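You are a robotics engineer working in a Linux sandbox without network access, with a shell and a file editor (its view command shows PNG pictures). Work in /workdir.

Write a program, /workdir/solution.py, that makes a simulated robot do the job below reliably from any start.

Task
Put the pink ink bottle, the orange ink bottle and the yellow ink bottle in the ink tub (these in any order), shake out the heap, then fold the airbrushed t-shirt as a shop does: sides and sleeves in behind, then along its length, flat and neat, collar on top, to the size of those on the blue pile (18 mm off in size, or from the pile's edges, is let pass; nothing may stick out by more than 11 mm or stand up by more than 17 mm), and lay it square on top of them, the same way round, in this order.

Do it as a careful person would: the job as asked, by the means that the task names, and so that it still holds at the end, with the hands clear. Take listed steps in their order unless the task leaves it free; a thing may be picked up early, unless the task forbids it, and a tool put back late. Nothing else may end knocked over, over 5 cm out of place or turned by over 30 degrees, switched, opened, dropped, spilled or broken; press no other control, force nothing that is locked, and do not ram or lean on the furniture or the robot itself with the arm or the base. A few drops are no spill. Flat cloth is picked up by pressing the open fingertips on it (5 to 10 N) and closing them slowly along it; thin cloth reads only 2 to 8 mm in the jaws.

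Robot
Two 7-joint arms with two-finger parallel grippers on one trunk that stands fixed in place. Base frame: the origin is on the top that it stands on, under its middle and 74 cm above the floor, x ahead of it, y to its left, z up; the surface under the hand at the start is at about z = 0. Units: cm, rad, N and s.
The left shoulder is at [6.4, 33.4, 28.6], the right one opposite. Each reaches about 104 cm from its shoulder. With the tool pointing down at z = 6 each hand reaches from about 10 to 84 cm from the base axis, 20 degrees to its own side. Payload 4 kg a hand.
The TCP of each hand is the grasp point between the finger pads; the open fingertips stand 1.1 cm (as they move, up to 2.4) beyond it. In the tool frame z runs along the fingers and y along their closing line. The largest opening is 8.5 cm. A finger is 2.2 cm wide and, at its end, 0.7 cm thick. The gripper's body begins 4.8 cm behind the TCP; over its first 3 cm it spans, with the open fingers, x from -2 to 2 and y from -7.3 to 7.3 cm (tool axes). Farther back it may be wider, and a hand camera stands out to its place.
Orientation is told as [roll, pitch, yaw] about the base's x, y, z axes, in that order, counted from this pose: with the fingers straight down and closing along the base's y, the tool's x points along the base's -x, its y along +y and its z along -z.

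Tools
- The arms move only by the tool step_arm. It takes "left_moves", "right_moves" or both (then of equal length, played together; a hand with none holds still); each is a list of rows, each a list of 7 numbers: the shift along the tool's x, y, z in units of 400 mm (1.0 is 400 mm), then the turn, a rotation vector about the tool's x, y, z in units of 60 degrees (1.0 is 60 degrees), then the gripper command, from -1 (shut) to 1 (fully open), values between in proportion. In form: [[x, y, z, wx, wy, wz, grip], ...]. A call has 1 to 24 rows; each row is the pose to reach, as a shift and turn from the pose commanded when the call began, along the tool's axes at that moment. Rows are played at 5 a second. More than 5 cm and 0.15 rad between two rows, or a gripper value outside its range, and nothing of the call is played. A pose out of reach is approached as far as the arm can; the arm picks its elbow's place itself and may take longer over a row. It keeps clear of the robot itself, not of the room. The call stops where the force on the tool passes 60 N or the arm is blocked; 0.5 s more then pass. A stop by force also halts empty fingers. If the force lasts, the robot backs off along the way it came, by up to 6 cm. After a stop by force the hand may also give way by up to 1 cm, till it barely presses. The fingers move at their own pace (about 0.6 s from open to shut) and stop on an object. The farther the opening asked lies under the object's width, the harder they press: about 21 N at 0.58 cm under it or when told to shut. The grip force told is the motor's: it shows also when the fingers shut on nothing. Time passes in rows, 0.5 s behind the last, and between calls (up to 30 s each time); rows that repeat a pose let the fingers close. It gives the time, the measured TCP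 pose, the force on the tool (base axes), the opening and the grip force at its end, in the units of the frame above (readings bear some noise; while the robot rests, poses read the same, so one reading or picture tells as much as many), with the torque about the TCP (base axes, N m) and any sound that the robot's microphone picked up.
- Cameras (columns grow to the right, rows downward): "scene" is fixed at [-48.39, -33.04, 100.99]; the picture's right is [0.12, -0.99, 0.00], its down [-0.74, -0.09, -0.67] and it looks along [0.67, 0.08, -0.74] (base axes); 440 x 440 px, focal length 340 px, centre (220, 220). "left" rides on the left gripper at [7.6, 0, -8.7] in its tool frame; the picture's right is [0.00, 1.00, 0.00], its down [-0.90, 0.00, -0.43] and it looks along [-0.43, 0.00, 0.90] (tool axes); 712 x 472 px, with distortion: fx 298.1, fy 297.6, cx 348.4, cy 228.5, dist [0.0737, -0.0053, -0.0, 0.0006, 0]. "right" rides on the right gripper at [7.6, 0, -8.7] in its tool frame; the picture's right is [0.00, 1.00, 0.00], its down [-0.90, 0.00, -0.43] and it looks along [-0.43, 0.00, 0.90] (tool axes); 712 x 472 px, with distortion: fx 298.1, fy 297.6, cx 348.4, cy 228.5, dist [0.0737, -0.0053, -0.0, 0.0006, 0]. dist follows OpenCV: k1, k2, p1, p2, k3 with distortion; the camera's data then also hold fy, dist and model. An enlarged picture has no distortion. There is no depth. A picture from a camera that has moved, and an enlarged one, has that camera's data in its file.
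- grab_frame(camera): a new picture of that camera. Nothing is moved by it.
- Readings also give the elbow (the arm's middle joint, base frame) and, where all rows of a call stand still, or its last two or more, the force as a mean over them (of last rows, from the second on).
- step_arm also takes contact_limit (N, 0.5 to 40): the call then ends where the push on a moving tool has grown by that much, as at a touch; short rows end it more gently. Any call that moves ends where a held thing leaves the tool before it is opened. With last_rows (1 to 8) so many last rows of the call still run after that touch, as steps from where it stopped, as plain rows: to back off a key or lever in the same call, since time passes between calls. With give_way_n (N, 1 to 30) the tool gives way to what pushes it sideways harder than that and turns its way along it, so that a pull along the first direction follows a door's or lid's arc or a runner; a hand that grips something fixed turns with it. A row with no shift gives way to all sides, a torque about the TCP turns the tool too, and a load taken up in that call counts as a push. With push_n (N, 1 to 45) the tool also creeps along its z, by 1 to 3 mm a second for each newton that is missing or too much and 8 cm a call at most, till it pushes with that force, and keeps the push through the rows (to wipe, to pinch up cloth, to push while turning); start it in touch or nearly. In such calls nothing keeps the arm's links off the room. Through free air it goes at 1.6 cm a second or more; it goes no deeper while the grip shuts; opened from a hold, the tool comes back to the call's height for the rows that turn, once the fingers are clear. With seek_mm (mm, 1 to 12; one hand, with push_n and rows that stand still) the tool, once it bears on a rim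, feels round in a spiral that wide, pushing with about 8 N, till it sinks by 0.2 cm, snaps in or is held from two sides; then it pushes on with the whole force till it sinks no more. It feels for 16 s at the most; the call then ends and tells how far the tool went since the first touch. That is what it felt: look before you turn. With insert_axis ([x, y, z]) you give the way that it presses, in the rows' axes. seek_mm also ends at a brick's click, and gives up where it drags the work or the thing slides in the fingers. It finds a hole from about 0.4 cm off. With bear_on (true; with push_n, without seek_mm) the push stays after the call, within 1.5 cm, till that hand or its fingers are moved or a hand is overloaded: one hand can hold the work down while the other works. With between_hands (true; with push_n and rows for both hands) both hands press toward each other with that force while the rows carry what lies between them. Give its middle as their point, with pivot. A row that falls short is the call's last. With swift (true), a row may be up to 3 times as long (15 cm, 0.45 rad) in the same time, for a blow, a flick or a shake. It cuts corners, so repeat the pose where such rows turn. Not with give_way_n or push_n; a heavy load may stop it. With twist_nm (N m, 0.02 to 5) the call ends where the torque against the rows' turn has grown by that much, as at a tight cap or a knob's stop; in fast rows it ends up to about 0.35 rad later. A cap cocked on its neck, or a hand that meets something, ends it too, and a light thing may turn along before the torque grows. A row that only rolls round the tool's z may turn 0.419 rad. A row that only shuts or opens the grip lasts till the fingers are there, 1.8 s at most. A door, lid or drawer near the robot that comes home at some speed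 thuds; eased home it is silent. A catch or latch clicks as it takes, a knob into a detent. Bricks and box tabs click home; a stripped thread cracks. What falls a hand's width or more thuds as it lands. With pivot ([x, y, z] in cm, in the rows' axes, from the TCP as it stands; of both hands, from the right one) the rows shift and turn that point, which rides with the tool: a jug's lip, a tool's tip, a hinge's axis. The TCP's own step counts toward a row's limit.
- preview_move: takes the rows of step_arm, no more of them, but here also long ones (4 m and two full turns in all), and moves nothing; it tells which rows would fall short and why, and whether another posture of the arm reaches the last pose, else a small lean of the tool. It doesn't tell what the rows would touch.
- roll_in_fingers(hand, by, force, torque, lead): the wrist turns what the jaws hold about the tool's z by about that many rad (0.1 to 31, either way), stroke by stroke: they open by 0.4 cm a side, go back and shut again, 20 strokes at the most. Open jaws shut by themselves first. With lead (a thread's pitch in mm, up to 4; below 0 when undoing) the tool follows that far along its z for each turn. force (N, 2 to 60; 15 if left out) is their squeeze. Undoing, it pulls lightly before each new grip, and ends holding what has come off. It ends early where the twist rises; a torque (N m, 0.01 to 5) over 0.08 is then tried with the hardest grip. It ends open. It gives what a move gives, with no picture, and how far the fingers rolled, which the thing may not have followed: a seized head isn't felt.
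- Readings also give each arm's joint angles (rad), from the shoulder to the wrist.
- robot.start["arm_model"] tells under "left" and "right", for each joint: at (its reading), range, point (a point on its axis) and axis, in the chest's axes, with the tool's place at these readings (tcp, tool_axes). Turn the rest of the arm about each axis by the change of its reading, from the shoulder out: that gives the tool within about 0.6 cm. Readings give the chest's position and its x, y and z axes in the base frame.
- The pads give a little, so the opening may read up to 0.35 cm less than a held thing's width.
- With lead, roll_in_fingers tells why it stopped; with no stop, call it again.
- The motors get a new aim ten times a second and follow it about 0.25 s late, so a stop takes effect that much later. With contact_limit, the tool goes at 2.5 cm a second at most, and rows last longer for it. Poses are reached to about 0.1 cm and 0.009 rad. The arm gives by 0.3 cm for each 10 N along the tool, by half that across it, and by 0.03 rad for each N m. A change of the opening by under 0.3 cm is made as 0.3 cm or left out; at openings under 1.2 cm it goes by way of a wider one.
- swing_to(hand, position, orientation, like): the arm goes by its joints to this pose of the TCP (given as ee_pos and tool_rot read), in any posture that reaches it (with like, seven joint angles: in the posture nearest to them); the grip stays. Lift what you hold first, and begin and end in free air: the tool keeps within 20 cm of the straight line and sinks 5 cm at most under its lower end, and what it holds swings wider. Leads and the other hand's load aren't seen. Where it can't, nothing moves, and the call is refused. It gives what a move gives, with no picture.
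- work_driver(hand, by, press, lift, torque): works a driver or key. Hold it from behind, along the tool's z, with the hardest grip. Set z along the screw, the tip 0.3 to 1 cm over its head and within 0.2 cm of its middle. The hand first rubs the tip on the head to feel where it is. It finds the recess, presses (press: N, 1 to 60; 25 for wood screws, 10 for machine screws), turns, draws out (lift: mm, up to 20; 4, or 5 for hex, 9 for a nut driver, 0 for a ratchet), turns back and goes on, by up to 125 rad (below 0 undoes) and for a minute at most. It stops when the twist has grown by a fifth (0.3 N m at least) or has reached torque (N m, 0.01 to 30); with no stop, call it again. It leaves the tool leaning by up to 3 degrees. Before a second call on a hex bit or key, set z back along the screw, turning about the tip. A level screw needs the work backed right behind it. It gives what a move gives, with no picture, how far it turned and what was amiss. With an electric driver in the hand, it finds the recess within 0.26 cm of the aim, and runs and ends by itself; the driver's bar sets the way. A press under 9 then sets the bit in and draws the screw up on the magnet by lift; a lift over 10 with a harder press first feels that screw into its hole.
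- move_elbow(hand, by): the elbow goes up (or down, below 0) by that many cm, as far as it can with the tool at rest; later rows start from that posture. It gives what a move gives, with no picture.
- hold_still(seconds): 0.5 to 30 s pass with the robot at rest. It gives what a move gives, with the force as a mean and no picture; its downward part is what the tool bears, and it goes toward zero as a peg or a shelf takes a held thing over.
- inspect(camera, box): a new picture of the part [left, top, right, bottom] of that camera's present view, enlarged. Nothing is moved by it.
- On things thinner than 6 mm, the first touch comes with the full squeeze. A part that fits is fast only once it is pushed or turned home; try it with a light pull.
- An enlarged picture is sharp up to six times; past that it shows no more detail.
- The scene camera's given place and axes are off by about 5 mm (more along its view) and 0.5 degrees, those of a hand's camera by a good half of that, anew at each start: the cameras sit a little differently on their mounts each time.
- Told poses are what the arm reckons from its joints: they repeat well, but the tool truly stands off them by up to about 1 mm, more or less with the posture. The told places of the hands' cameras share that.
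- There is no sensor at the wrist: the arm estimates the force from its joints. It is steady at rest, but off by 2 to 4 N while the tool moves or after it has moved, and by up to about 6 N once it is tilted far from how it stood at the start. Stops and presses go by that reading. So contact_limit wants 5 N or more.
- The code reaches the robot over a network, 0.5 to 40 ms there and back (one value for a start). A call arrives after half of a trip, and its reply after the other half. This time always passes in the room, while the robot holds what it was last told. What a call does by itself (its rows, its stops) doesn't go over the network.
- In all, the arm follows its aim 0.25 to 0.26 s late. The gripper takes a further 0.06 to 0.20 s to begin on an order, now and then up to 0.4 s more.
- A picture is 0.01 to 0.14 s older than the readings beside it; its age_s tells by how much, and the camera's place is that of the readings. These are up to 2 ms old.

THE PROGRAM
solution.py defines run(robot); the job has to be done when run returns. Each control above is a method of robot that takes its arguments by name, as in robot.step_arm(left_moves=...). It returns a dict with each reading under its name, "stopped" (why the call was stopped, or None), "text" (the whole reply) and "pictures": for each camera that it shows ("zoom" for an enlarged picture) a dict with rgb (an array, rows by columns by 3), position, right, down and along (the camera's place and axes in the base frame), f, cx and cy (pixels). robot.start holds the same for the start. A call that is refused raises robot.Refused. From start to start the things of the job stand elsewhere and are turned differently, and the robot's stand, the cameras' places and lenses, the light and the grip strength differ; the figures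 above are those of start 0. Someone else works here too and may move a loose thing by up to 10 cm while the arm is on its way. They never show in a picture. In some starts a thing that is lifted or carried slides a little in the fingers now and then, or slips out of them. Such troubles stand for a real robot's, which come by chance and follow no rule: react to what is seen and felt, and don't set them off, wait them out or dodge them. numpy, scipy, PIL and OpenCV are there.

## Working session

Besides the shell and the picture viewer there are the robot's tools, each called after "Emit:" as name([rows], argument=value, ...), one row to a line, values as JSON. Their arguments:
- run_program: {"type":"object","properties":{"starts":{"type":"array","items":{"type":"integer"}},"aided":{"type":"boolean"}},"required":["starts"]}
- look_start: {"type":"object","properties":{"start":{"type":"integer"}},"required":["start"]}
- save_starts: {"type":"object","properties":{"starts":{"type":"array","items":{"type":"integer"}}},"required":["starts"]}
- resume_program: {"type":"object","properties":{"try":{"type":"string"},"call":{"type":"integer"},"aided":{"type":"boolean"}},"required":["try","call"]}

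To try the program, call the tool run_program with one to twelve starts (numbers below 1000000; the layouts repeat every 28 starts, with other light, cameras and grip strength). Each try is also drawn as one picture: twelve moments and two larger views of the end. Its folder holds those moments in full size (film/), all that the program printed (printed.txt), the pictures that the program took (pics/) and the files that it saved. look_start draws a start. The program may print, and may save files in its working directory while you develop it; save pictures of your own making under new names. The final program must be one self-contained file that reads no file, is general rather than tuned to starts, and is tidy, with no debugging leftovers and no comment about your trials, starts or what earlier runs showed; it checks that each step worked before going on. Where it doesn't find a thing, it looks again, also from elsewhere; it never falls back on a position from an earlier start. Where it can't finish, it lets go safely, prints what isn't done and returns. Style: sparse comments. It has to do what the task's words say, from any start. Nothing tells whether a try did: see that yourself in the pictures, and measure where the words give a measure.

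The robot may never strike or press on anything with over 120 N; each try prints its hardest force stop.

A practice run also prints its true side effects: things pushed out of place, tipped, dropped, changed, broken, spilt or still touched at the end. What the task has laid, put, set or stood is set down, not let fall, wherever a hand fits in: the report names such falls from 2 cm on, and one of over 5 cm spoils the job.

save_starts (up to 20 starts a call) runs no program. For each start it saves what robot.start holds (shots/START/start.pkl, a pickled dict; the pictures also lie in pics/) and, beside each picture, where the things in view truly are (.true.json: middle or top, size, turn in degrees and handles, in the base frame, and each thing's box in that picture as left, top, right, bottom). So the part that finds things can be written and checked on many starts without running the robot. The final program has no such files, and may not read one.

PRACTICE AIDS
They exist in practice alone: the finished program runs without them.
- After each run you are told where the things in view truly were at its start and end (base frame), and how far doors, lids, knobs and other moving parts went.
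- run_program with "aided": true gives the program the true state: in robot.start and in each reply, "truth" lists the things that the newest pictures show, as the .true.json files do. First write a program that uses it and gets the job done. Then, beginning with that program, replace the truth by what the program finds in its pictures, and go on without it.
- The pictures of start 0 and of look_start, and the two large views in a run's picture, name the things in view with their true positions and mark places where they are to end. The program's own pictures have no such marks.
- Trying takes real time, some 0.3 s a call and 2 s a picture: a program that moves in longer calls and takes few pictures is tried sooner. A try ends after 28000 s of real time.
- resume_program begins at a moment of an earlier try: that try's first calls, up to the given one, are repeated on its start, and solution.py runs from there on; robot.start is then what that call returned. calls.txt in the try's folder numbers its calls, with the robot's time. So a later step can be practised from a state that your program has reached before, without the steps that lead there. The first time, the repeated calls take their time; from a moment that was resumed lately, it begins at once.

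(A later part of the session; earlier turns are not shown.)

```bash
cd /workdir; cat src/p8*
```

```text
# ---------------------------------------------------------------- folding

LENGTH = HALF_SHIRT[:, 0].max()
STROKE = 3.
FOLD_HOLD = V.get('fold_hold', 6.5)  # this far from the middle, a pinch at the packet's fold also bears the side flaps
CREASE_FRAME, CREASE_DROP = lay_frame(*fold_line(1)), 38.
CREASE_FOOTPRINT = footprint_of(CREASE_FRAME, 0.)


class Folder(Shaker):
    """Folds the open shirt face down into a packet, and turns that over onto the pile."""

    def __init__(self, rig):
        super().__init__(rig)
        self.pile_hand = max(HANDS, key=lambda hand: self.reach.of(hand, self.room.things['pile'].corners()).min())
        self.home = self.reach.kept_free = self.see_pile()
        self.width = self.home.size[1] + V.get('width', -.9)
        self.plan_ahead()

    def plan_ahead(self):
        """Chooses where the pile is to stand for the last lay, by how well everything before that can be done."""
        plans = []
        for score, *work in self.work_places()[:5]:
            plans.append((score + min(self.work_back(*work), 5), work))
            note('work place', plans[-1][0], score, work[0].frame, work[1])
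            if plans[-1][0] > score + 3:
                break
        score, best = max(plans, key=lambda plan: plan[0], default=(-99, None))
        if score < -40:
            raise GiveUp('there is no room to fold the shirt and lay it on the pile')
        if best != work:
            self.work_back(*best)

    def work_back(self, work, hand_order):
        """Finds the routes for the packet and the strip, and rates the first folds; returns the score of the best."""
        self.work, self.hand_order = work, hand_order
        packet, strip = (Block([0, 0, 0], [length, self.width], 3.) for length in (LENGTH / 2, LENGTH))
        self.packet_routes = self.routes(packet, [[0, 0]], self.rate_packet_places, self.plan_onto_pile)
        self.strip_routes = self.routes(strip, [[-16, 0], [16, 0]], self.rate_strip_places, self.plan_length_fold)
        return self.rate_first_folds() + 2 * min(4 - self.packet_routes.cost[:-1].min(), 0)

    def routes(self, block, spots, rate, plan):
        frames, fit = places(self.reach, at_height(block.rim(), 0.))
        ease = rate(frames) + np.minimum(fit - 2, 0)
        plans = {i: best_of(plan, [(block.at(frames[i]), False)]) for i in distinct(frames, ease, 24, 11.)}
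        goals = [(frames[i], min(plan[0], ease[i] + 3)) for i, plan in plans.items() if plan]
        note('goals', [(goal.round(1).tolist(), float(round(score, 1))) for goal, score in goals])
        return Routes(self.reach, frames, fit, spots, goals)

    def bring(self, block, routes, plan):
        """Slides the folded shirt until the next step is easy; returns it and the plan for that step."""
        for moves in range(7):
            here = best_of(plan, [[block]])
            note('bring', plan.__name__, block.frame, here and here[0], routes.entry(block.frame, 200)[0])
            if here and here[0] > min(1., routes.entry(block.frame, 200)[0] - 1) - moves:
                return block, here[1:]
            note('tick')
            try:
                keys = routes.leg(block.frame)
                note('leg', {hand: k[-1] for hand, k in keys.items()}, {hand: k[0] for hand, k in keys.items()})
                self.slide(keys, 7.5, self.check_unmoved)
                frame = self.slid_to(block.frame, keys)
            except Missed:
                frame = block.frame
            except Failed:
                if here:
                    return block, here[1:]
                raise
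            block = self.see_folded(frame, LENGTH if block.size[0] > .7 * LENGTH else LENGTH / 2)
        raise Failed('the shirt could not be slid into reach')

    # ---- the sides

    def rate_creased(self, frames, side):
        """How well the other side could be folded in, and the rest done, after a lay by a fold line to these frames."""
        shirts = shifted(frames, to_local(CREASE_FRAME, [0, -1.5]) * [1, side], -side * CREASE_FRAME[2])
        ease = self.reach.of_pair(shirts, np.array([[1.8, -16], [35.7, -25]]) * [1, side], np.pi / 2,
                                  np.array([[1.8, -4], [35.7, 6]]) * [1, side])
        return np.minimum(ease, self.strip_routes.entry(shifted(shirts, [LENGTH / 2, 0]))[0] + 4)

    def rate_first_folds(self):
        """Notes the ease of the best first fold for each hand at the hem and each side, and the good ones' places."""
        scores, good = {(hand, side): -40. for hand in HANDS for side in (1, -1)}, []
        for side in (1, -1):
            for hands, _, frames, _, score in lay_places(self.reach, (HANDS, HANDS[::-1]), CREASE_DROP, CREASE_FOOTPRINT,
                                               self.rate_creased, 41.6, side, 1.5, True):
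                scores[hands[0], side] = max(scores[hands[0], side], score.max())
                good.append(at_height(frames[score.argmax()], score.max()))
        note('first folds', {k: round(v, 1) for k, v in scores.items()})
        best = max(scores.values())
        self.prospects = {key: 6 + .6 * (score - best) for key, score in scores.items()}
        self.good_places = [xy for *xy, score in good if score > best - 5]
        return best

    def plan_crease(self, holds, side):
        """A lay by the two ends of a fold line, to where the other side can be folded in."""
        span = norm(np.subtract(*holds[0][1].values())[:2]) if holds else 0.
        return plan_lay(self.rig, self.reach, holds, CREASE_DROP, CREASE_FOOTPRINT, self.rate_creased, span, (side,), 1.5, True)

    def plan_first_fold(self, side, least):
        match = self.match
        if not (match.score > 88 and match.print_seen > 12 and self.shirt.area > .8 * PATTERN.area and match.flat_side(side)):
            raise Failed('the shirt is not open yet')
        along, line = heading(match.frame[2]), to_world(match.frame, fold_line(side))
        points = [self.edge(line[0] + 5 * along, -along) + 2 * along, self.edge(line[1] - 5 * along, along) - 2.4 * along]
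        hands = [hand for hand in HANDS if self.prospects[hand, -side] > least]
        lay = self.plan_crease(grips(self.room, points, [match.frame[2] + np.pi / 2] * 2, .2, 4., hands), -side)
        return lay.score + 8 * match.near(SLEEVE_TIP * [1, side], 9), lay

    def shake_out(self, history):
        """Opens the shirt till it can be folded; returns the plan for the first fold."""
        held = []
        for count in range(24):
            plan = history and best_of(self.plan_first_fold, [(side, min(0, 14 - 2 * count)) for side in (1, -1)])
            if plan:
                return plan[1]
            note('tick')
            try:
                held = self.open_further(held, history)
            except Failed as trouble:
                print('Looking at the shirt again:', trouble)
                self.look(self.free_hands())
                held = held if isinstance(trouble, Missed) else []
                history += [] if isinstance(trouble, Missed) else ['mishap']
        raise GiveUp('the shirt could not be shaken out')

    def edge(self, start, direction):
        point = self.shirt.edge(start, direction, 20)
        if point is None:
            raise Failed('the shirt is out of shape')
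        return point

    def edge_line(self, frame, side, length):
        """The straight line y = a x + b, in the frame, along the shirt's long edge on that side."""
        edge = [self.shirt.edge(to_world(frame, [x, 0.]), side * perp(heading(frame[2])), 20) for x in np.arange(3, length - 5, 1.)]
        edge = [point for point in edge if point is not None]
        if len(edge) < 8:
            raise Failed('the shirt is out of shape')
        return np.polyfit(*to_local(frame, edge).T, 1)

    def edge_holds(self, edges, inward, opening, slack=.25, thick=0., hands=HANDS):
        """Holds with one finger on the bench beside each of these edge points, and the other on the cloth."""
        points = [edge + (opening / 2 - .7) * inward for edge in edges]
        return grips(self.room, points, [angle(inward)] * 2, slack, opening, hands, thick)

    def lay_creased(self, lay, **how):
        """Hangs the shirt from a fold line and lays it face down, that side and sleeve on its back."""
        note('crease lay', lay.score, lay.frame, lay.way[0], lay.starts)
        self.take(lay, **how)
        self.lay_down(lay, shake=True)
        self.look_behind(lay, CREASE_FOOTPRINT)

    def creased_side(self):
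        """The side that has been folded in, the line along its crease, and whether the rest lies flat."""
        match = self.match
        if match.score < 68 or match.print_seen > 12:
            raise Failed('the first fold went wrong')
        side = min((1, -1), key=lambda side: match.near([16, 17.4 * side], 8))
        slope, offset = self.edge_line(match.frame, side, LENGTH)
        off = side * (offset + slope * np.array([2., 44.])) - self.width / 2
        note('crease', side, off, match.flat_side(-side), match.near([48, 0], 7), match.near([0, 0], 9), match.stray)
        if np.abs(off).max() > 2.6:
            raise Failed('the first fold is crooked')
        flat = match.flat_side(-side) and match.near([48, 0], 7) > .55 and match.near([0, 0], 9) > .6 and match.stray < 10
        return side, np.array([*to_world(match.frame, [0, offset]), match.frame[2] + np.arctan(slope)]), flat

    def lay_again(self, side, crease):
        """Hangs the shirt from the ends of its crease and lays it anew."""
        outward = side * perp(heading(crease[2]))
        edges = [self.edge(to_world(crease, [x, -5 * side]), outward) for x in (2.2, 43.)]
        self.lay_creased(self.plan_crease(self.edge_holds(edges, -outward, 4., thick=.2), side), toward=-outward)

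    def plan_turn_over(self, holds, crease, inward, peak, rests):
        """The score, holds and keys that carry an edge over a crease (a point on it, and the way across it)."""
        options, turns = [], np.linspace(0, np.pi, 7)[1:]
        for score, starts in holds:
            keys = {}
            for (hand, s), rest in zip(starts.items(), rests):
                shut = changed(closed_to(s, 0., inward), (0, 0, 1.3))
                radius = (crease - tips_of(shut)) @ inward
                keys[hand] = k = np.repeat(shut[None], len(turns) + 2, 0)
                k[1:, :2] += np.r_[radius * (1 - np.cos(turns)), 2 * radius + STROKE + 2][:, None] * inward
                k[1:, 2] = tip_length(0.) + rest + np.r_[peak * max(radius, 4.) * np.sin(turns), .3]
            keys = with_leans(self.room, keys, (0,))
            margin = self.rig.margin(subdivide(keys)).min()
            if margin > -.3:
                options.append((score + 2 * min(margin - 2, 0), starts, keys, inward))
        if not options:
            raise Failed('the hands cannot make that fold')
        return max(options, key=lambda option: option[0])

    def turn_over(self, starts, keys, inward):
        note('turn over', starts, {hand: k[-2] for hand, k in keys.items()})
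        self.approach(starts)
        self.pinch(starts, inward)
        self.rig.glide(self.rig.script(*starts).to({hand: k[1:-1] for hand, k in keys.items()}, 2.7))
        self.release(starts, inward, STROKE)

    def plan_side_fold(self, side, crease):
        along, inward = heading(crease[2]), side * perp(heading(crease[2]))
        hem = self.edge(to_world(self.match.frame, [6, -side * 13]), -along)
        tip = self.corner_at(SLEEVE_TIP * [1, -side], 8.)[0]
        edges = [self.edge(point, -inward) for point in (hem + 1.8 * along, tip - 1.3 * along + 5 * inward)]
        return self.plan_turn_over(self.edge_holds(edges, inward, 3.6), crease[:2] - (self.width + .3) * inward, inward, .7, (1.1, 2.3))

    def fold_sides(self, lay):
        """Folds both sides and sleeves in behind; returns the strip."""
        self.lay_creased(lay)
        for tries in range(4, -1, -1):
            side, crease, flat = self.creased_side()
            plan = flat and best_of(self.plan_side_fold, [(side, crease)])
            note('tick')
            try:
                if plan and (plan[0] > -2 or tries < 3):
                    self.turn_over(*plan[1:])
                    return self.see_folded(shifted(crease, [LENGTH / 2, -side * self.width / 2]), LENGTH)
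                if tries:
                    self.lay_again(side, crease)
            except Missed as trouble:
                print('Looking at the shirt again:', trouble)
                self.look(self.free_hands())
        raise Failed('the sides could not be folded in')

    def see_folded(self, frame, length):
        """Finds the strip or the packet that lies about there, as a block that points to its collar."""
        packet = length < .7 * LENGTH
        self.look(to_world(frame, product(np.array([-1, 0, 1]) * (length / 2 + 4), [-14, 14])), 1.5 if packet else .8)
        box = block_round(self.shirt.outline, 0.)
        frame = np.array([*box.xy, frame[2] + wrap(4 * (box.frame[2] - frame[2])) / 4])
        frame = shifted(frame, [-length / 2, 0])
        sides = np.array([self.edge_line(frame, side, length) for side in (1, -1)])
        slope, offset = sides.mean(0)
        frame = shifted(frame, [0, offset], np.arctan(slope))
        local = to_local(frame, self.shirt.outline)
        inner = local[np.abs(local[:, 1]) < 8, 0]
        foot, collar = np.median(inner[inner < length / 2]), np.percentile(inner[inner > length / 2], 85)
        block = Block(shifted(frame, [(foot + collar) / 2, 0]), [collar - foot, (sides[0] - sides[1]) @ [length / 2, 1]], 3.)
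        note('measured', self, block, block.frame, block.size, 'taper', (sides[0] - sides[1])[0] * length, 'out', block.distance(self.shirt.outline).max())
        error = block.size - (self.home.size if packet else [LENGTH, self.width])
        if np.abs(error).max() > 2.4 or block.distance(self.shirt.outline).max() > 1.6:
            raise Failed('the fold is not neat')
        return block

    # ---- the length

    def end_edges(self, block, end, y, seen):
        """The two points of the block's hem (-1) or collar (1) end at that distance from its middle line, +y first."""
        if not seen:
            return to_world(block.frame, product([end * block.size[0] / 2], [y, -y]))
        return [self.edge(to_world(block.frame, [end * (block.size[0] / 2 - 8), side * y]), end * heading(block.frame[2]))
                for side in (1, -1)]

    def rate_strip_places(self, frames):
        ease = self.reach.of_pair(frames, [[-23, 8.5], [-23, -8.5]], 0., [[26, 8.5], [26, -8.5]])
        return np.minimum(ease, self.packet_routes.entry(shifted(frames, [LENGTH / 4, 0]))[0] + 6)

    def plan_length_fold(self, strip, seen=True):
        along, edges = heading(strip.frame[2]), self.end_edges(strip, -1, strip.size[1] / 2 - 2.3, seen)
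        crease = to_world(strip.frame, [V.get('len_shift', .1), 0])
        return self.plan_turn_over(self.edge_holds(edges, along, 4., thick=.3), crease, along, .6, (1.6, 1.6))

    def fold_length(self, strip):
        """Turns the hem over onto the shoulders; returns the packet."""
        for _ in range(4):
            strip, plan = self.bring(strip, self.strip_routes, self.plan_length_fold)
            try:
                self.turn_over(*plan)
                return self.see_folded(shifted(strip.frame, [LENGTH / 4, 0]), LENGTH / 2)
            except Missed as trouble:
                print('Looking at the shirt again:', trouble)
                self.free_hands()
                strip = self.see_folded(strip.frame, LENGTH)
        raise Failed('the shirt could not be folded along its length')

    # ---- onto the pile

    def view_pile(self):
        pile = self.room.things['pile']
        hands = [self.pile_hand] if self.reach.of(OTHER[self.pile_hand], pile.xy) < 3 else HANDS
        return self.rig.look(at_height(to_world(pile.frame, 15 * product([-1, 0, 1], [-1, 0, 1])), pile.height), hands)

    def see_pile(self, height=PILE_HEIGHT):
        views = []
        for _ in range(3):
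            old, views = self.room.things['pile'], [self.view_pile()]
            pile, match = find_pile(views, old.xy, height)
            note('pile', self, pile, match, views)
            if match > .4:
                self.room.things['pile'] = pile
                if norm(pile.xy - old.xy) < 4:
                    pile.views = views
                    return pile
            else:
                self.rig.survey(views, .55)
                found = Room(self.room.bench, self.room.walls)
                find_things(found, views)
                self.room.things['pile'] = found.things.get('pile', old)
        raise GiveUp('the pile is not in sight')

    def stacking_lay(self, starts, pile, turn):
        """The lay that draws a packet, hanging from its fold, over the pile from the collar's end."""
        drop = LENGTH / 2 - 2.5
        way = np.array([[-drop - 4, drop + 3], [-drop - 4, drop + .5], [-.85 * drop - 3, .85 * drop], [-.6 * drop - 2, .6 * drop],
                        [-.3 * drop - 1, .3 * drop + 2], [-2, 4.4], [0, 3.8]]) + [0, pile.height - .2]
        frame = shifted(pile.frame, [V.get('top_end', 2.8) - pile.size[0] / 2, 0], np.pi)
        return Lay(starts, frame, turn, drop + 1, way, V.get('tilt', .3), V.get('top_stroke', 3.))

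    def rate_work_place(self, goal, score):
        pile, options = self.room.things['pile'], []
        if norm(goal.xy - pile.xy) > 0:
            score += .5 * min(self.plan_pile_slide(pile, goal.frame)[0] - 3, 0) + .5 * self.plan_pushes(goal, [*pile.xy, goal.frame[2]])[0]
        lay = self.stacking_lay({}, goal, 0.)
        self.room.things['pile'] = goal
        for hands in (HANDS, HANDS[::-1]):
            ready = {}
            for hand, side in zip(hands, (1, -1)):
                xy = to_world(lay.frame, [lay.way[0, 0], FOLD_HOLD * side])
                yaw = azimuth(hand, xy) + wrap(lay.frame[2] + side * np.pi / 2 - azimuth(hand, xy))
                ready[hand] = state(xy, lay.way[0, 1], yaw, opening=0.)[None]
            ready = {hand: k[0] for hand, k in with_leans(self.room, ready, ()).items()}
            options.append((score + lay.rate_descent(self.rig, lay.descent_keys(self.room, ready)), goal, hands))
        self.room.things['pile'] = pile
        return max(options, key=lambda option: option[0])

    def work_places(self):
        """Where the pile could stand for both hands to reach over it: (score, pile, the hands at its -y and +y)."""
        pile = self.room.things['pile']
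        frames = np.vstack([pile.frame] + [at_height(self.reach.spots, pile.frame[2] + turn) for turn in (-.3, -.15, 0, .15, .3)])
        distance = norm(frames[:, :2] - pile.xy)
        fit = self.room.free(to_world(frames[:, None], pile.rim()), ignore=('pile',)).min(1)
        score = np.minimum(fit - 4, 0) - 99 * (fit < 2) - .04 * distance - 3 * np.abs(frames[:, 2] - pile.frame[2]) - 1.5
        score[0] = 0.
        ease = np.minimum(self.reach.of_pair(frames, [[-12, 8], [-12, -8]], None, [[14, 8], [14, -8]]), 5)
        for i in np.flatnonzero(score + ease > -10)[1:]:
            gaps = self.pile_gaps(pile, frames[i])[1]
            score[i] -= 99 * (gaps.min() < min(gaps[0], 1.5))
        plans = [best_of(self.rate_work_place, [(pile.at(frames[i]), score[i])]) for i in [0, *distinct(frames, score + ease, 20, 6.)]]
        return sorted((plan for plan in plans if plan and plan[0] > -40), key=lambda plan: -plan[0])

    def pile_gaps(self, pile, goal):
        """The frames of the pile on its straight way to a goal, and the room round it in each."""
        frames = np.linspace(pile.frame, [*goal[:2], pile.frame[2] + wrap(goal[2] - pile.frame[2])], 7)
        return frames, self.room.free(to_world(frames[:, None], pile.rim()), ignore=('pile',)).min(1)

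    def plan_pile_slide(self, pile, goal):
        frames, gaps = self.pile_gaps(pile, goal)
        score, keys = plan_slide(self.room, frames, [[0, 0]], pile.height + .4, ('pile',))
        if gaps.min() < min(gaps[0], 1.5) or score < -20:
            raise Failed('the pile cannot be slid there')
        return score, keys

    def plan_push(self, pile, shift):
        """The score and the keys of the hand that best pushes the pile that far by the foot of one of its sides."""
        way, gaps = unit(shift), self.pile_gaps(pile, pile.frame + [*shift, 0])[1]
        if gaps.min() < min(gaps[[0, -1]].min(), 1.) - .3 or gaps[-1] < -3:
            return -99., None
        face = pile.xy - way * (np.abs(to_local([0, 0, pile.frame[2]], way)) @ pile.size / 2 + 1)
        tips, tip, options = np.linspace(face - 2.5 * way, face + shift, 6), tip_length(OPEN), []
        flip, tilt = product([0, np.pi], [.12, .25, .4, .55, .7]).T[..., None]
        ignore = [name for name in self.room.things if name.startswith(('pile', 'rag'))]
        for hand in HANDS:
            yaw = azimuth(hand, tips[3]) + wrap(angle(way) + flip - azimuth(hand, tips[3]))
            keys = state(tips - tip * np.sin(tilt)[..., None] * way, .7 + tip * np.cos(tilt) + .9 * np.sin(tilt), yaw, tilt[..., None] * way)
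            margin = self.room.margin(hand, np.hstack([keys, changed(keys[:, [0, -1]], (0, 0, 9))]), ignore=ignore).min(1)
            margin = np.minimum(margin, self.room.margin(hand, keys[:, 0], ignore=('pile',)) + 3)
            score = np.minimum(margin - 3, 0) - 99 * (margin < 0) - 4 * np.abs(tilt[:, 0] - .4)
            options.append((score.max(), {hand: keys[score.argmax()]}))
        return max(options, key=lambda option: option[0])

    def plan_pushes(self, pile, goal):
        """The best way back by pushes along the goal's axes: its score, and the shift and keys of its first push."""
        parts = np.diag(-to_local(goal, pile.xy)) @ np.array([heading(goal[2]), perp(heading(goal[2]))])
        for shares in (product([1], [1]), product([.7, .4], [1]), product([.7, .4], [.7, .4])):
            options = []
            for (one, two), (a, b) in itertools.product((parts, parts[::-1]), shares):
                legs = [leg for leg in (a * one, b * two, (1 - a) * one, (1 - b) * two) if norm(leg) > 1.4]
                plans = [self.plan_push(pile.at(pile.frame + [*sum(legs[:i], np.zeros(2)), 0]), leg) for i, leg in enumerate(legs)]
                if legs and min(score for score, _ in plans) > -40:
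                    options.append((min(score for score, _ in plans) - .5 * len(legs) + .01 * norm(legs[-1]), legs[0], plans[0][1]))
            if options:
                return max(options, key=lambda option: option[0])
        raise Failed('the pile cannot be pushed back')

    def rate_packet_places(self, frames):
        """How well a packet could be taken by its fold from there, to be laid on the pile."""
        ease = self.reach.of_pair(frames, [[-10, 8], [-10, -8]], 0., hands=self.hand_order[:1])
        turn = np.abs(wrap(frames[:, 2] + np.pi - self.work.frame[2]))
        ease = np.min([ease, self.off_lane(frames), 2 * self.reach.free(to_world(frames, [-13.5, 0]))], 0)
        return np.minimum(ease, 5) - 5 * np.maximum(turn - 1.6, 0) - .5 * turn - .02 * norm(frames[:, :2] - self.work.xy)

    def off_lane(self, frames):
        """How far packets in these frames lie from the pile's way to the work place."""
        lane = Lump(np.vstack([self.home.corners(), self.work.corners()]), 0.)
        return lane.distance(to_world(frames[..., None, :], self.home.rim())).min(-1)

    def plan_onto_pile(self, packet, seen=True, pile=None):
        """A lay by the fold that turns the packet over onto the pile at the work place."""
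        if pile is None and self.off_lane(packet.frame) < 1:
            raise Failed('the shirt lies in the way of the pile')
        edges, along = self.end_edges(packet, -1, FOLD_HOLD, seen), heading(packet.frame[2])
        options, old, pile = [], self.room.things['pile'], pile or self.work
        self.room.things['pile'] = pile
        for score, starts in self.edge_holds(edges, along, V.get('top_opening', 5.2), .2, V.get('top_step', 1.), self.hand_order[:1]):
            ends = {hand: to_world(pile.frame, [0, side * FOLD_HOLD]) for hand, side in zip(starts, (-1, 1))}
            lay = self.stacking_lay(starts, pile, turn_between(starts, ends))
            options.append((score + lay.work_out(self.rig), lay))
        self.room.things['pile'] = old
        if not options or max(score for score, _ in options) < -40:
            raise Failed('the shirt cannot be brought to the pile')
        return max(options, key=lambda option: option[0])

    def check_pile_unmoved(self, hand):
        pile = self.room.things['pile']
        view, rim = self.rig.view(hand), at_height(to_world(pile.frame, .6 * pile.rim()), pile.height)
        if (view.sees(rim) & (view.sample(view.bench(), rim) > .5)).any():
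            raise Missed('the pile has been moved')

    def bring_pile(self):
        """Draws the pile to the work place by its top."""
        pile, at_home = self.see_pile(), norm(self.room.things['pile'].xy - self.home.xy) < 12
        for _ in range(5):
            self.home = pile if at_home else self.home
            if norm(pile.xy - self.work.xy) < 2.5:
                break
            try:
                keys = self.plan_pile_slide(pile, self.work.frame)[1]
                self.slide(keys, 12., self.check_pile_unmoved)
                self.room.things['pile'], at_home = pile.at(self.slid_to(pile.frame, keys)), False
            except Missed as trouble:
                print('Looking at the pile again:', trouble)
            pile = self.see_pile()
        return pile

    def return_pile(self, height):
        """Pushes the pile back to where it stood."""
        goal = np.array([*self.home.xy, self.work.frame[2]])
        for _ in range(8):
            pile = self.see_pile(height)
            if np.abs(to_local(goal, pile.xy)).max() < 1.8:
                return
            _, shift, keys = self.plan_pushes(pile, goal)
            (hand, rows), = keys.items()
            note('push', shift, hand, rows[0])
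            self.approach({hand: rows[0]})
            self.clear_way(hand, rows, 0.)
            self.rig.skim(self.rig.script(hand).to({hand: changed(rows[0], (0, 0, 2))}).to(keys, 1.6), ('pile',))
            self.room.things['pile'] = pile.at(pile.frame + [*shift + self.rig.aim[hand][:2] - rows[-1, :2], 0])
            self.rig.play(self.rig.script(hand).by(-2.5 * unit(shift)).by((0, 0, 10)))
        raise GiveUp('the pile is not back in its place')

    def stack(self, packet):
        """Turns the packet over onto the pile."""
        if norm(self.see_pile().xy - self.home.xy) > 2:
            self.home = self.reach.kept_free = self.room.things['pile']
            self.plan_ahead()
        packet, _ = self.bring(packet, self.packet_routes, self.plan_onto_pile)
        note('checkpoint staged', packet.frame)
        pile = self.bring_pile()
        note('checkpoint pile brought', pile.frame, packet.frame, self.home.frame, self.hand_order)
        for _ in range(3):
            score, lay = self.plan_onto_pile(packet, True, pile)
            note('onto', score, lay.frame, lay.turn, lay.drop, lay.starts)
            try:
                self.take(lay, toward=heading(packet.frame[2]), press=V.get('top_press', .2))
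                note('pinched', self)
                self.lay_down(lay)
                self.room.things['pile'] = Block(pile.frame, pile.size, pile.height + 3.5)
                return pile
            except Missed as trouble:
                print('Looking at the shirt again:', trouble)
                self.free_hands()
                packet = self.see_folded(packet.frame, LENGTH / 2)
        raise Failed('the folded shirt could not be picked up')
```

```bash
cd /workdir; cat src/p6*; cat dev/mk.sh dev/xlog.py dev/e13.py
```

```text
# ---------------------------------------------------------------- planning what the hands do with cloth

class Reach:
    """Rasters of the free part of the bench, and of how easily each hand gets to a place or pinches there."""
    HEIGHTS, CLOSINGS = (3., 30., 55., 72.), 12

    def __init__(self, room):
        self.room, self.grid = room, Grid(room.bench.corners(), 18, 3.)
        self.ease, self.pinch_ease, self.fine = {}, {}, Grid(room.bench.corners(), 18, 1.)
        posts = [room.things[name].distance(self.fine.xy) for name in (*HANDS, 'mast')]
        self.space = np.minimum(room.free(self.fine.xy, ignore=('pile',)), np.min(posts, 0) - 2)
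        self.kept_free = room.things['pile']
        self.headroom = np.min(posts + [room.wall_gap(self.fine.xy)], 0) - 2
        spots = to_world(room.bench.frame, product(*(np.arange(-half, half, 2.) for half in room.bench.size / 2)))
        self.spots = spots[room.free(spots, ignore=('pile',)) > 1]
        self.frames = np.concatenate([at_height(self.spots, room.bench.frame[2] + turn) for turn in np.arange(36) * np.pi / 18])
        near = room.bench.distance(self.grid.xy) < 18
        for hand in HANDS:
            az = azimuth(hand, self.grid.xy[near])
            for z in self.HEIGHTS:
                leans = np.arange(-.3, .76, .15) if z < 10 else np.arange(0, 1.6, .25)
                options = state(self.grid.xy[near], z, az, leans[:, None, None] * heading(az), 4.)
                ease = np.minimum(room.margin(hand, options, ignore=('pile',)), 8.) - (z < 10) * 7 * np.abs(leans)[:, None]
                self.ease[hand, z] = np.full(near.shape, -30.)
                self.ease[hand, z][near] = ease.max(0)
            self.pinch_ease[hand] = self.rate_pinches(hand)

    def rate_pinches(self, hand):
        near = (self.room.bench.distance(self.grid.xy) < 4) & (self.ease[hand, 3.] > -8)
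        xy, table = self.grid.xy[near], np.full((self.CLOSINGS, *near.shape), -30.)
        az, leans = azimuth(hand, xy), np.array([-.7, -.45, -.22, 0, .22, .45, .7])[:, None]
        for k in range(2 * self.CLOSINGS):
            yaw = az + wrap(k * np.pi / self.CLOSINGS + np.pi / 2 - az)
            lean = leans[..., None] * heading(yaw)
            margin = self.room.margin(hand, state(xy - 2.2 * lean, 2.5, yaw, lean, 4.5), ignore=('pile',))
            score = np.minimum(margin, 6) - 7 * np.abs(leans) - .3 * np.abs(yaw - az)
            table[k % self.CLOSINGS][near] = np.maximum(table[k % self.CLOSINGS][near], score.max(0))
        table = np.max([table, np.roll(table, 1, 0) - 1, np.roll(table, -1, 0) - 1], 0)
        return np.concatenate([table, table[:1]])

    def free(self, xy, give=0.):
        """The room for cloth to lie here; it may overlap other things by the give, but has to keep off the tub."""
        space = np.minimum(self.fine.sample(self.space, xy, -20.), self.kept_free.distance(xy))
        return np.minimum(space + give, 2 * self.room.things['tub'].distance(xy) - 4)

    def tall(self, xy, overhang):
        """The room for cloth to hang here, which may be that far beyond the bench."""
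        return np.minimum(self.fine.sample(self.headroom, xy, -20.), overhang - self.room.bench.distance(xy))

    def of(self, hand, xy, z=3.):
        level = min(self.HEIGHTS, key=lambda height: abs(height - z))
        return self.grid.sample(self.ease[hand, level], xy, -30.)

    def of_pinch(self, hand, xy, closing):
        index = [closing % np.pi * self.CLOSINGS / np.pi, *((xy - self.grid.origin) / self.grid.cell).T]
        return ndimage.map_coordinates(self.pinch_ease[hand], index, order=1, cval=-30.)

    def of_pair(self, frames, points, closing=None, ends=None, hands=HANDS):
        """For each frame, the ease of pinching two of its points, the first with one of these hands, and of taking them on."""
        options = []
        for first in hands:
            ease = []
            for pair, direction in [(points, closing)] + ([] if ends is None else [(ends, None)]):
                spots = dict(zip((first, OTHER[first]), (to_world(frames, point) for point in pair)))
                ease.append(uncrossed(spots['left'], spots['right']) + 3)
                ease += [self.of(hand, xy) if direction is None else self.of_pinch(hand, xy, frames[:, 2] + direction)
                         for hand, xy in spots.items()]
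            options.append(np.min(ease, 0))
        return np.max(options, 0)


def uncrossed(left, right):
    """Positive where the hands can stand at these two points without the arms crossing."""
    left, right = np.asarray(left)[..., :2], np.asarray(right)[..., :2]
    gaps = []
    for hand, own, foreign in (('left', left, right), ('right', right, left)):
        arm = own - SHOULDER[hand][:2]
        t = np.clip(((foreign - SHOULDER[hand][:2]) * arm).sum(-1) / (1e-6 + (arm ** 2).sum(-1)), 0, 1)
        side = (unit(perp(arm)) * (foreign - own)).sum(-1) * (1 if hand == 'right' else -1)
        gaps.append(norm(SHOULDER[hand][:2] + t[..., None] * arm - foreign) * np.where((side < 0) & (t < 1), -1, 1))
    return np.minimum(*gaps) - 12


def pinches(room, hand, xy, closing, slack, opening, step, ignore):
    """For each way round, the best states that put both fingertips on the point, closing about along a direction.

    The finger that lies ahead in that direction stands higher by the step."""
    found = []
    for flip in (0., np.pi):
        turn, lean = product(np.linspace(-slack, slack, 5), np.arange(-.75, .76, .075)).T
        az = azimuth(hand, xy)
        yaw = az + wrap(closing + np.pi / 2 + flip - az) + turn
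        leans = lean[:, None] * heading(yaw) + step / opening * heading(closing + turn)
        tip = tip_length(opening)
        options = state(xy - tip * np.sinc(lean / np.pi)[:, None] * leans,
                        step / 2 * (1 + 1.4 / opening) + tip * np.cos(norm(leans)) + .9 * np.abs(np.sin(lean)), yaw, leans, opening)
        margin = np.minimum(room.margin(hand, options, ignore=ignore), room.margin(hand, changed(options, (0, 0, 9))))
        score = np.minimum(margin, 6) + 3 * np.minimum(margin - 1, 0) - 7 * np.abs(lean) - 2.5 * np.abs(turn) - .5 * np.abs(yaw - az)
        best = [i for i in np.argsort(-score)[:45] if margin[i] > 0]
        if best:
            found.append((score[best], options[best]))
    return found


def grips(room, points, closings, slack, opening, hands=HANDS, step=0., ignore=()):
    """Ways to pinch one point or two, the first with one of these hands: (score, {hand: state}), in the points' order."""
    def ways(hand, i):
        return pinches(room, hand, points[i], closings[i], slack, opening, step, ignore)

    if len(points) == 1:
        return [(scores[0], {hand: states[0]}) for hand in hands for scores, states in ways(hand, 0)]
    found = []
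    for first in hands:
        if uncrossed(*(points if first == 'left' else points[::-1])) > -6:
            for (one, a), (two, b) in itertools.product(ways(first, 0), ways(OTHER[first], 1)):
                gap = arm_gap(posture(first, a)[1][:, None], posture(OTHER[first], b)[1])
                score = .5 * np.minimum(one[:, None], two) + .25 * (one[:, None] + two) + np.minimum(gap - 3, 0) - 99 * (gap < 0)
                i, j = np.unravel_index(score.argmax(), score.shape)
                if gap[i, j] > 0:
                    found.append((score[i, j], {first: a[i], OTHER[first]: b[j]}))
    return found


def with_leans(room, keys, fixed, wishes=None):
    """The hands' keys with leans that keep them clear of the room and of each other."""
    hands = sorted(keys, key=lambda hand: -norm(keys[hand][-1][:2] - SHOULDER[hand][:2]))
    other = None
    for hand in (hands + hands[:1])[:2 * len(hands) - 1]:
        keys[hand] = fit_leans(room, hand, keys[hand], fixed, other, wish=wishes[hand] if wishes else 0.)[0]
        other = posture(hand, keys[hand])[1]
    return keys


def middle(states):
    return np.mean([tips_of(s) for s in states.values()], 0)


def spread_to(states, span):
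    """Two hands' states, moved along the line between them to that distance."""
    centre = middle(states)
    return {hand: changed(s, centre + span / 2 * unit(s[:2] - centre) - s[:2]) for hand, s in states.items()}


def drawing(drop, run):
    """The way (rows x, z) of a hold that draws its cloth down flat behind it, and ends at x = 0."""
    back = np.minimum(run, [run, .74 * drop + 2, .44 * drop + 2, .14 * drop + 2, 1.5, 0.])
    return np.column_stack([-back, [drop + 1.5, .8 * drop + 1, .5 * drop + 1, .15 * drop + 2, 3.4, 3.]])


def turn_between(starts, ends):
    """How far two hands turn about each other from their starts to their ends, without crossing."""
    return (wrap(angle(ends['left'] - ends['right']) - np.pi / 2)
            - wrap(angle(starts['left'][:2] - starts['right'][:2]) - np.pi / 2))


class Lay:
    """Lifting held cloth, carrying it and letting it down along a way (rows x, z) in a frame.

    drop is how far the cloth hangs down, turn how far the hold is turned while carried (None: as suits the arm).
    The fingers end tilted backward by the tilt, and go on by the stroke after letting go."""

    def __init__(self, starts, frame, turn, drop, way, tilt=0., stroke=0.):
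        self.starts, self.frame, self.turn, self.drop, self.way = starts, frame, turn, drop, way
        self.tilt, self.stroke = tilt, stroke
        self.carry, self.rows, self.score = None, None, -np.inf

    def carry_keys(self, room, bulge):
        """The keys up to where the cloth hangs ready, and the hanging cloth's gap from the robot and the bench's edge."""
        here, ready = middle(self.starts), to_world(self.frame, [self.way[0, 0], 0.])
        halfway = (here + ready) / 2
        via = halfway + bulge * unit(halfway - np.mean([SHOULDER[hand][:2] for hand in self.starts], 0))
        t = np.array([0, 0, 0, .1, .32, .55, .78, 1])[:, None]
        path, keys = (1 - t) ** 2 * here + 2 * t * (1 - t) * via + t * t * ready, {}
        for hand, start in self.starts.items():
            keys[hand] = k = np.repeat(changed(start, opening=0.)[None], len(t), 0)
            if self.turn is None:
                k[:, :2] += path - here
                k[:, 3] = azimuth(hand, path) + (1 - .7 * t[:, 0]) * (start[3] - azimuth(hand, start))
            else:
                k[:, :2] += to_world(at_height(path, t[:, 0] * self.turn), tips_of(start) - here) - tips_of(start)
                k[:, 3] += t[:, 0] * self.turn
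        ends = [k[2:, :2] for k in keys.values()]
        sheet = np.linspace(ends[0], ends[-1], 7)
        sheet = np.linspace(sheet[:, :-1], sheet[:, 1:], 3)
        below = [thing.height for thing in room.things.values() if thing.height < 12 and thing.distance(sheet).min() < 12]
        height = min(max(self.drop + 2.5 + 1.3 * max(below, default=0.), self.way[0, 1] + 1), 76.)
        for k in keys.values():
            k[1:, 2] = np.maximum(k[0, 2], [k[0, 2] + 6, .5 * height, .92 * height] + [height] * 4)
        tall = min(room.things[name].distance(sheet).min() for name in (*HANDS, 'mast'))
        return keys, min(tall - 6, room.wall_gap(sheet).min() - 4, 3 - room.bench.distance(sheet).max(), 0) - .4 * len(below)

    def descent_keys(self, room, ready):
        """The keys down to where the hands let go, and one more for the end of the stroke."""
        way = np.vstack([self.way, self.way[-1] + [self.stroke + 1, .3]])
        path, keys = to_world(self.frame, way * [1, 0]), {}
        for hand, s in ready.items():
            keys[hand] = k = np.repeat(s[None], len(path) + 1, 0)
            k[1:, :3] = at_height(path + s[:2] - middle(ready), way[:, 1])
            if self.turn is None:
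                k[:, 3] += azimuth(hand, k) - azimuth(hand, s)
        wish = -self.tilt * np.minimum(np.linspace(0, 1.15, len(path) + 1), 1)[:, None] * heading(self.frame[2])
        return with_leans(room, keys, (0,), dict.fromkeys(keys, wish))

    def rate_descent(self, rig, keys):
        margin = rig.margin(subdivide(keys), alone=len(keys) == 1).min()
        askew = max(norm(k[-2, 4:6] + self.tilt * heading(self.frame[2])) for k in keys.values())
        return 1.5 * min(margin - 2, 0) - 3 * askew if margin > -.3 else -np.inf

    def work_out(self, rig, span=None):
        """Finds the best way, and scores it: 0 if nothing is tight."""
        room, best = rig.room, -np.inf
        for bulge in (0, 16, 32, -16):
            keys, clear = self.carry_keys(room, bulge)
            if clear < -9 or clear - .01 * abs(bulge) < best:
                continue
            keys = with_leans(room, keys, (0, 1))
            margin = rig.margin(subdivide(keys), alone=len(keys) == 1).min()
            score = clear - .01 * abs(bulge) + 1.5 * min(margin - 2, 0)
            if margin > -.3 and score > best:
                self.carry, best = keys, score
        if self.carry is not None:
            ready = {hand: k[-1] for hand, k in self.carry.items()}
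            keys = self.descent_keys(room, spread_to(ready, span) if span else ready)
            best += self.rate_descent(rig, keys)
            self.rows = subdivide({hand: np.vstack([self.carry[hand], keys[hand]]) for hand in keys})
        return best


def places(reach, footprint, frames=None):
    """The frames where a footprint (rows x, y, give) fits on the bench, and how well."""
    frames = reach.frames if frames is None else frames
    space = np.full(len(frames), 4.)
    for x, y, give in footprint[np.argsort(-norm(footprint[:, :2]))]:
        space = np.minimum(space, reach.free(to_world(frames, [x, y]), give))
        frames, space = frames[space > -2.5], space[space > -2.5]
    return frames, space + 2 * np.minimum(space - 1, 0)


def distinct(frames, score, count, apart=5.):
    """The indices of the best frames that are not alike."""
    score, found = score.copy(), []
    while len(found) < count and len(score) and score.max() > -40:
        found.append(score.argmax())
        best = frames[found[-1]]
        score[(norm(frames[:, :2] - best[:2]) < apart) & (np.abs(wrap(frames[:, 2] - best[2])) < apart / 25)] = -np.inf
    return found


def lay_places(reach, orders, drop, footprint, later, span, side, stroke, neat):
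    """Yields the hands, the run, the frames, the hands' ends and the scores of the lays that the rasters allow.

    The footprint is given in the lay's frame with the first of the hands at +y; side -1 is its mirror image.
    later(frames, side) tells how easy the next step is from there. A short run crumples the cloth's far end."""
    for run, cost in ((drop + 3, 0.), (.76 * drop, 14. if neat else 3.5)):
        tracks = product(np.arange(-.6 * drop, stroke + 1, 5.), [-span / 2 - 1, span / 2 + 1], [30.])
        frames, base = places(reach, np.maximum(np.vstack([footprint * [1, side, 1], tracks]), [-run, -99, 0]))
        if not len(frames):
            continue
        ease, back = later(frames, side), heading(frames[:, 2])
        base = base - cost + np.minimum(ease, 5) - 5 + np.minimum(ease - 1, 0)
        for hands in orders:
            ends = {hand: to_world(frames, [0, sign * side * span / 2]) for hand, sign in zip(hands, (1, -1))}
            ease = [reach.of(hand, xy - share * run * back, z) for hand, xy in ends.items()
                    for share, z in ((0, 3), (.55, .5 * drop), (1, drop + 6))]
            ease += [*reach.tall(np.linspace(ends[hands[0]], ends[hands[-1]], 9) - run * back, 11. if span else 3.)]
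            if len(hands) == 2:
                ease += [uncrossed(ends['left'] - s * back, ends['right'] - s * back) for s in (0, run)]
            ease = np.min(ease, 0)
            yield hands, run, frames, ends, base + np.minimum(ease, 5) + 2 * np.minimum(ease - 2, 0)


def plan_lay(rig, reach, holds, drop, footprint, later, span=0., sides=(1,), stroke=0., neat=False):
    """Chooses a hold, a place for the cloth and the way there."""
    options, orders = [], sorted({tuple(starts) for _, starts in holds})
    if not holds:
        raise Failed('the shirt is out of reach')
    for side in sides:
        for hands, run, frames, ends, base in lay_places(reach, orders, drop, footprint, later, span, side, stroke, neat):
            for hold_score, starts in (hold for hold in holds if tuple(hold[1]) == hands):
                score = base + hold_score - .025 * norm(frames[:, :2] - run * heading(frames[:, 2]) - middle(starts))
                if span:
                    turn = turn_between(starts, ends)
                    roll = np.max([np.abs(starts[hand][3] + turn - azimuth(hand, ends[hand])) for hand in hands], 0)
                    score -= .7 * np.abs(turn) + 25 * np.maximum(roll - 2.4, 0)
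                options += [(score[i], Lay(starts, frames[i], turn[i] if span else None, drop, drawing(drop, run), stroke=stroke))
                            for i in distinct(frames, score, 6)]
    best = None
    for score, lay in sorted(options, key=lambda option: -option[0])[:24]:
        if score < (best.score + 1 if best else -40):
            break
        lay.score = score + lay.work_out(rig, span)
        if lay.score > (best.score if best else -40):
            best = lay
    if best is None:
        raise Failed('no place to lay the shirt')
    return best


def riding(s, frames):
    """The states of a hand that keeps its place on a thing which moves through these frames."""
    turns = frames[:, 2] - frames[0, 2]
    keys = np.repeat(s[..., None, :], len(frames), -2)
    keys[..., :2] = to_world(frames, to_local(frames[0], keys))
    keys[..., 3] += turns
    keys[..., 4:6] = to_world(at_height(0 * frames[:, :2], turns), keys[..., 4:6])
    return keys


def plan_slide(room, frames, spots, z, ignore=()):
    """The score and the keys of hands that press on these spots of a thing and take it through the frames."""
    def ways(hand, spot):
        xy = to_world(frames[0], spot)
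        yaw, lean = product(azimuth(hand, xy) + np.arange(-2.4, 2.5, .3), np.arange(-.6, .61, .15)).T
        leans, tip = lean[:, None] * heading(yaw), tip_length(8.)
        keys = riding(state(xy - tip * leans, z + tip * np.cos(lean) + .9 * np.abs(np.sin(lean)), yaw, leans, 8.), frames)
        margin = room.margin(hand, keys, ignore=ignore).min(1)
        score = np.minimum(margin, 5) - 99 * (margin < 0) - 6 * np.abs(lean) - .3 * np.abs(keys[..., 3] - azimuth(hand, keys)).max(1)
        return [(score[i], keys[i]) for i in np.argsort(-score)[:6]]

    options = []
    for hands in (HANDS, HANDS[::-1]):
        for choice in itertools.product(*map(ways, hands, spots)):
            keys = {hand: k for hand, (_, k) in zip(hands, choice)}
            gap = arm_gap(*(posture(hand, k)[1] for hand, k in keys.items())).min() if len(keys) == 2 else 9.
            options.append((min(score for score, _ in choice) + min(gap - 3, 0) - 99 * (gap < 0), keys))
    return max(options, key=lambda option: option[0])


class Routes:
    """The ways on which hands that press on some spots of a flat thing can slide it to a goal: (frame, score)."""
    LINK = 3.8

    def __init__(self, reach, frames, fit, spots, goals):
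        self.room, self.spots = reach.room, spots
        ease = np.concatenate([reach.of_pair(frames, spots, hands=[hand]) if len(spots) == 2 else reach.of(hand, frames)
                               for hand in HANDS])
        fit, layers = np.tile(fit, 2), np.repeat([0, 1], len(frames))
        usable = (ease > 0) & (fit > -3.5)
        self.frames, self.layers = np.tile(frames, (2, 1))[usable], layers[usable]
        toll = (1 + np.maximum(3 - fit, 0) + .7 * np.maximum(5 - ease, 0))[usable]
        points, count = self.embedded(self.frames, self.layers), len(self.frames)
        self.tree = spatial.cKDTree(points)
        i, j = self.tree.query_pairs(self.LINK, output_type='ndarray').T
        links = [(i, j, .006 * norm(points[i] - points[j]) * (toll[i] + toll[j]) + .8 * (self.layers[i] != self.layers[j]))]
        for (goal, score), layer in itertools.product(goals, (0, 1)):
            distance, node = self.tree.query(self.embedded(goal, layer))
            if distance < 1:
                links.append(([count], [node], [max(6 - score, .01)]))
        i, j, weight = map(np.concatenate, zip(*links))
        graph = sparse.csr_matrix((weight, (i, j)), (count + 1, count + 1))
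        self.cost, self.following = dijkstra(graph, False, count, True)

    def embedded(self, frames, layers):
        return np.concatenate([at_height(frames, layers * (self.LINK - .05)), 14 * heading(frames[..., 2])], -1)

    def entry(self, frames, count=1):
        """For each frame, the score of the best route from there, and its first node."""
        distance, nodes = np.concatenate([self.tree.query(self.embedded(frames, layer), np.arange(count) + 1, distance_upper_bound=14)
                                          for layer in (0, 1)], -1)
        nodes = nodes.astype(int)
        score = np.maximum(5 - self.cost[nodes] - .25 * distance, -30.)
        return score.max(-1), np.take_along_axis(nodes, score.argmax(-1)[..., None], -1)[..., 0]

    def leg(self, frame):
        """The keys of the next slide from a frame."""
        score, node = self.entry(frame, 200)
        if score <= -30:
            raise Failed('the shirt cannot be slid anywhere')
        nodes = [node]
        while self.following[nodes[-1]] < len(self.frames) and self.layers[self.following[nodes[-1]]] == self.layers[node]:
            nodes.append(self.following[nodes[-1]])
        way = np.vstack([frame, self.frames[nodes]])
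        way[:, 2] = np.unwrap(way[:, 2])
        for _ in range(8):
            way[1:-1] = (way[:-2] + 2 * way[1:-1] + way[2:]) / 4
        options = []
        for share in (1., .75, .5, .3):
            part = way[:max(2, round(share * len(way)))]
            part = part[np.unique(np.linspace(0, len(part) - 1, 10).round().astype(int))]
            score, keys = plan_slide(self.room, part, self.spots, 1.2)
            options.append((score + 8 * share, keys))
        score, keys = max(options, key=lambda option: option[0])
        if score < -20:
            raise Failed('the shirt cannot be slid on')
        return keys
#!/bin/bash
# usage: mk.sh "starts list" limit parts...
cd /workdir; S=$1; L=$2; shift; shift
cat "$@" > solution.py; echo "STARTS=[$S]; LIMIT=$L" >> solution.py; python -m py_compile solution.py && wc -l solution.py

import time, json, pickle, traceback, sys
T0 = time.time()
LOGF = None
def say(*a):
    global LOGF
    if LOGF is None: LOGF = open('log.txt', 'a')
    np.set_printoptions(precision=2, suppress=True, linewidth=200)
    __import__("builtins").print(*a, file=LOGF, flush=True)
_call = Rig.call
NCALL = [0]
def _logged(self, tool, **a):
    r = _call(self, tool, **a); NCALL[0] += 1; l = self.reading
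    n = max([len(v) for k, v in a.items() if k.endswith('_moves')] + [0])
    o = {k: v for k, v in a.items() if not k.endswith('_moves') and k not in ('like', 'orientation', 'position')}
    hs = [h for h in HANDS if h + '_moves' in a or a.get('hand') == h]
    say(f"[{NCALL[0]} t={l['t']:.1f} R={time.time()-T0:.0f}] {tool[:4]} {n or ''} {o or ''}", *[f"|{h[0]} {l[h+'_ee_pos']} F{l[h+'_force']} w{l[h+'_width']} e{np.round(l[h+'_elbow']).astype(int).tolist()}" for h in hs], ('STOP ' + r['stopped'][:110]) if r.get('stopped') else '')
    tx = r.get('text', '')
    if any(w in tx for w in ('short', 'sound', 'thud', 'reach')): say('   TEXT', ' | '.join(x for x in tx.split('\n') if any(w in x for w in ('short', 'sound', 'thud', 'reach')))[:300])
    return r
Rig.call = _logged
def truth(rig, name):
    return [t for t in rig.reading.get('truth', []) if t['name'] == name]
def dump(name, obj):
    pickle.dump(obj, open(name + '.pkl', 'wb'))
def body(robot):
    f = resumed(robot); V.update(hang_pics=1)
    strip = f.see_folded(np.array([45.92, -.63, .61]), LENGTH)
    packet = f.fold_length(strip)
    say('## CP packet', NCALL[0], packet.frame)
    pile = f.stack(packet)
    say('## CP laid', NCALL[0]); placed(f, pile)
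    f.return_pile(7.); zoom(f, f.home.xy, 5., 'side', 55)
run = guarded(body)
```

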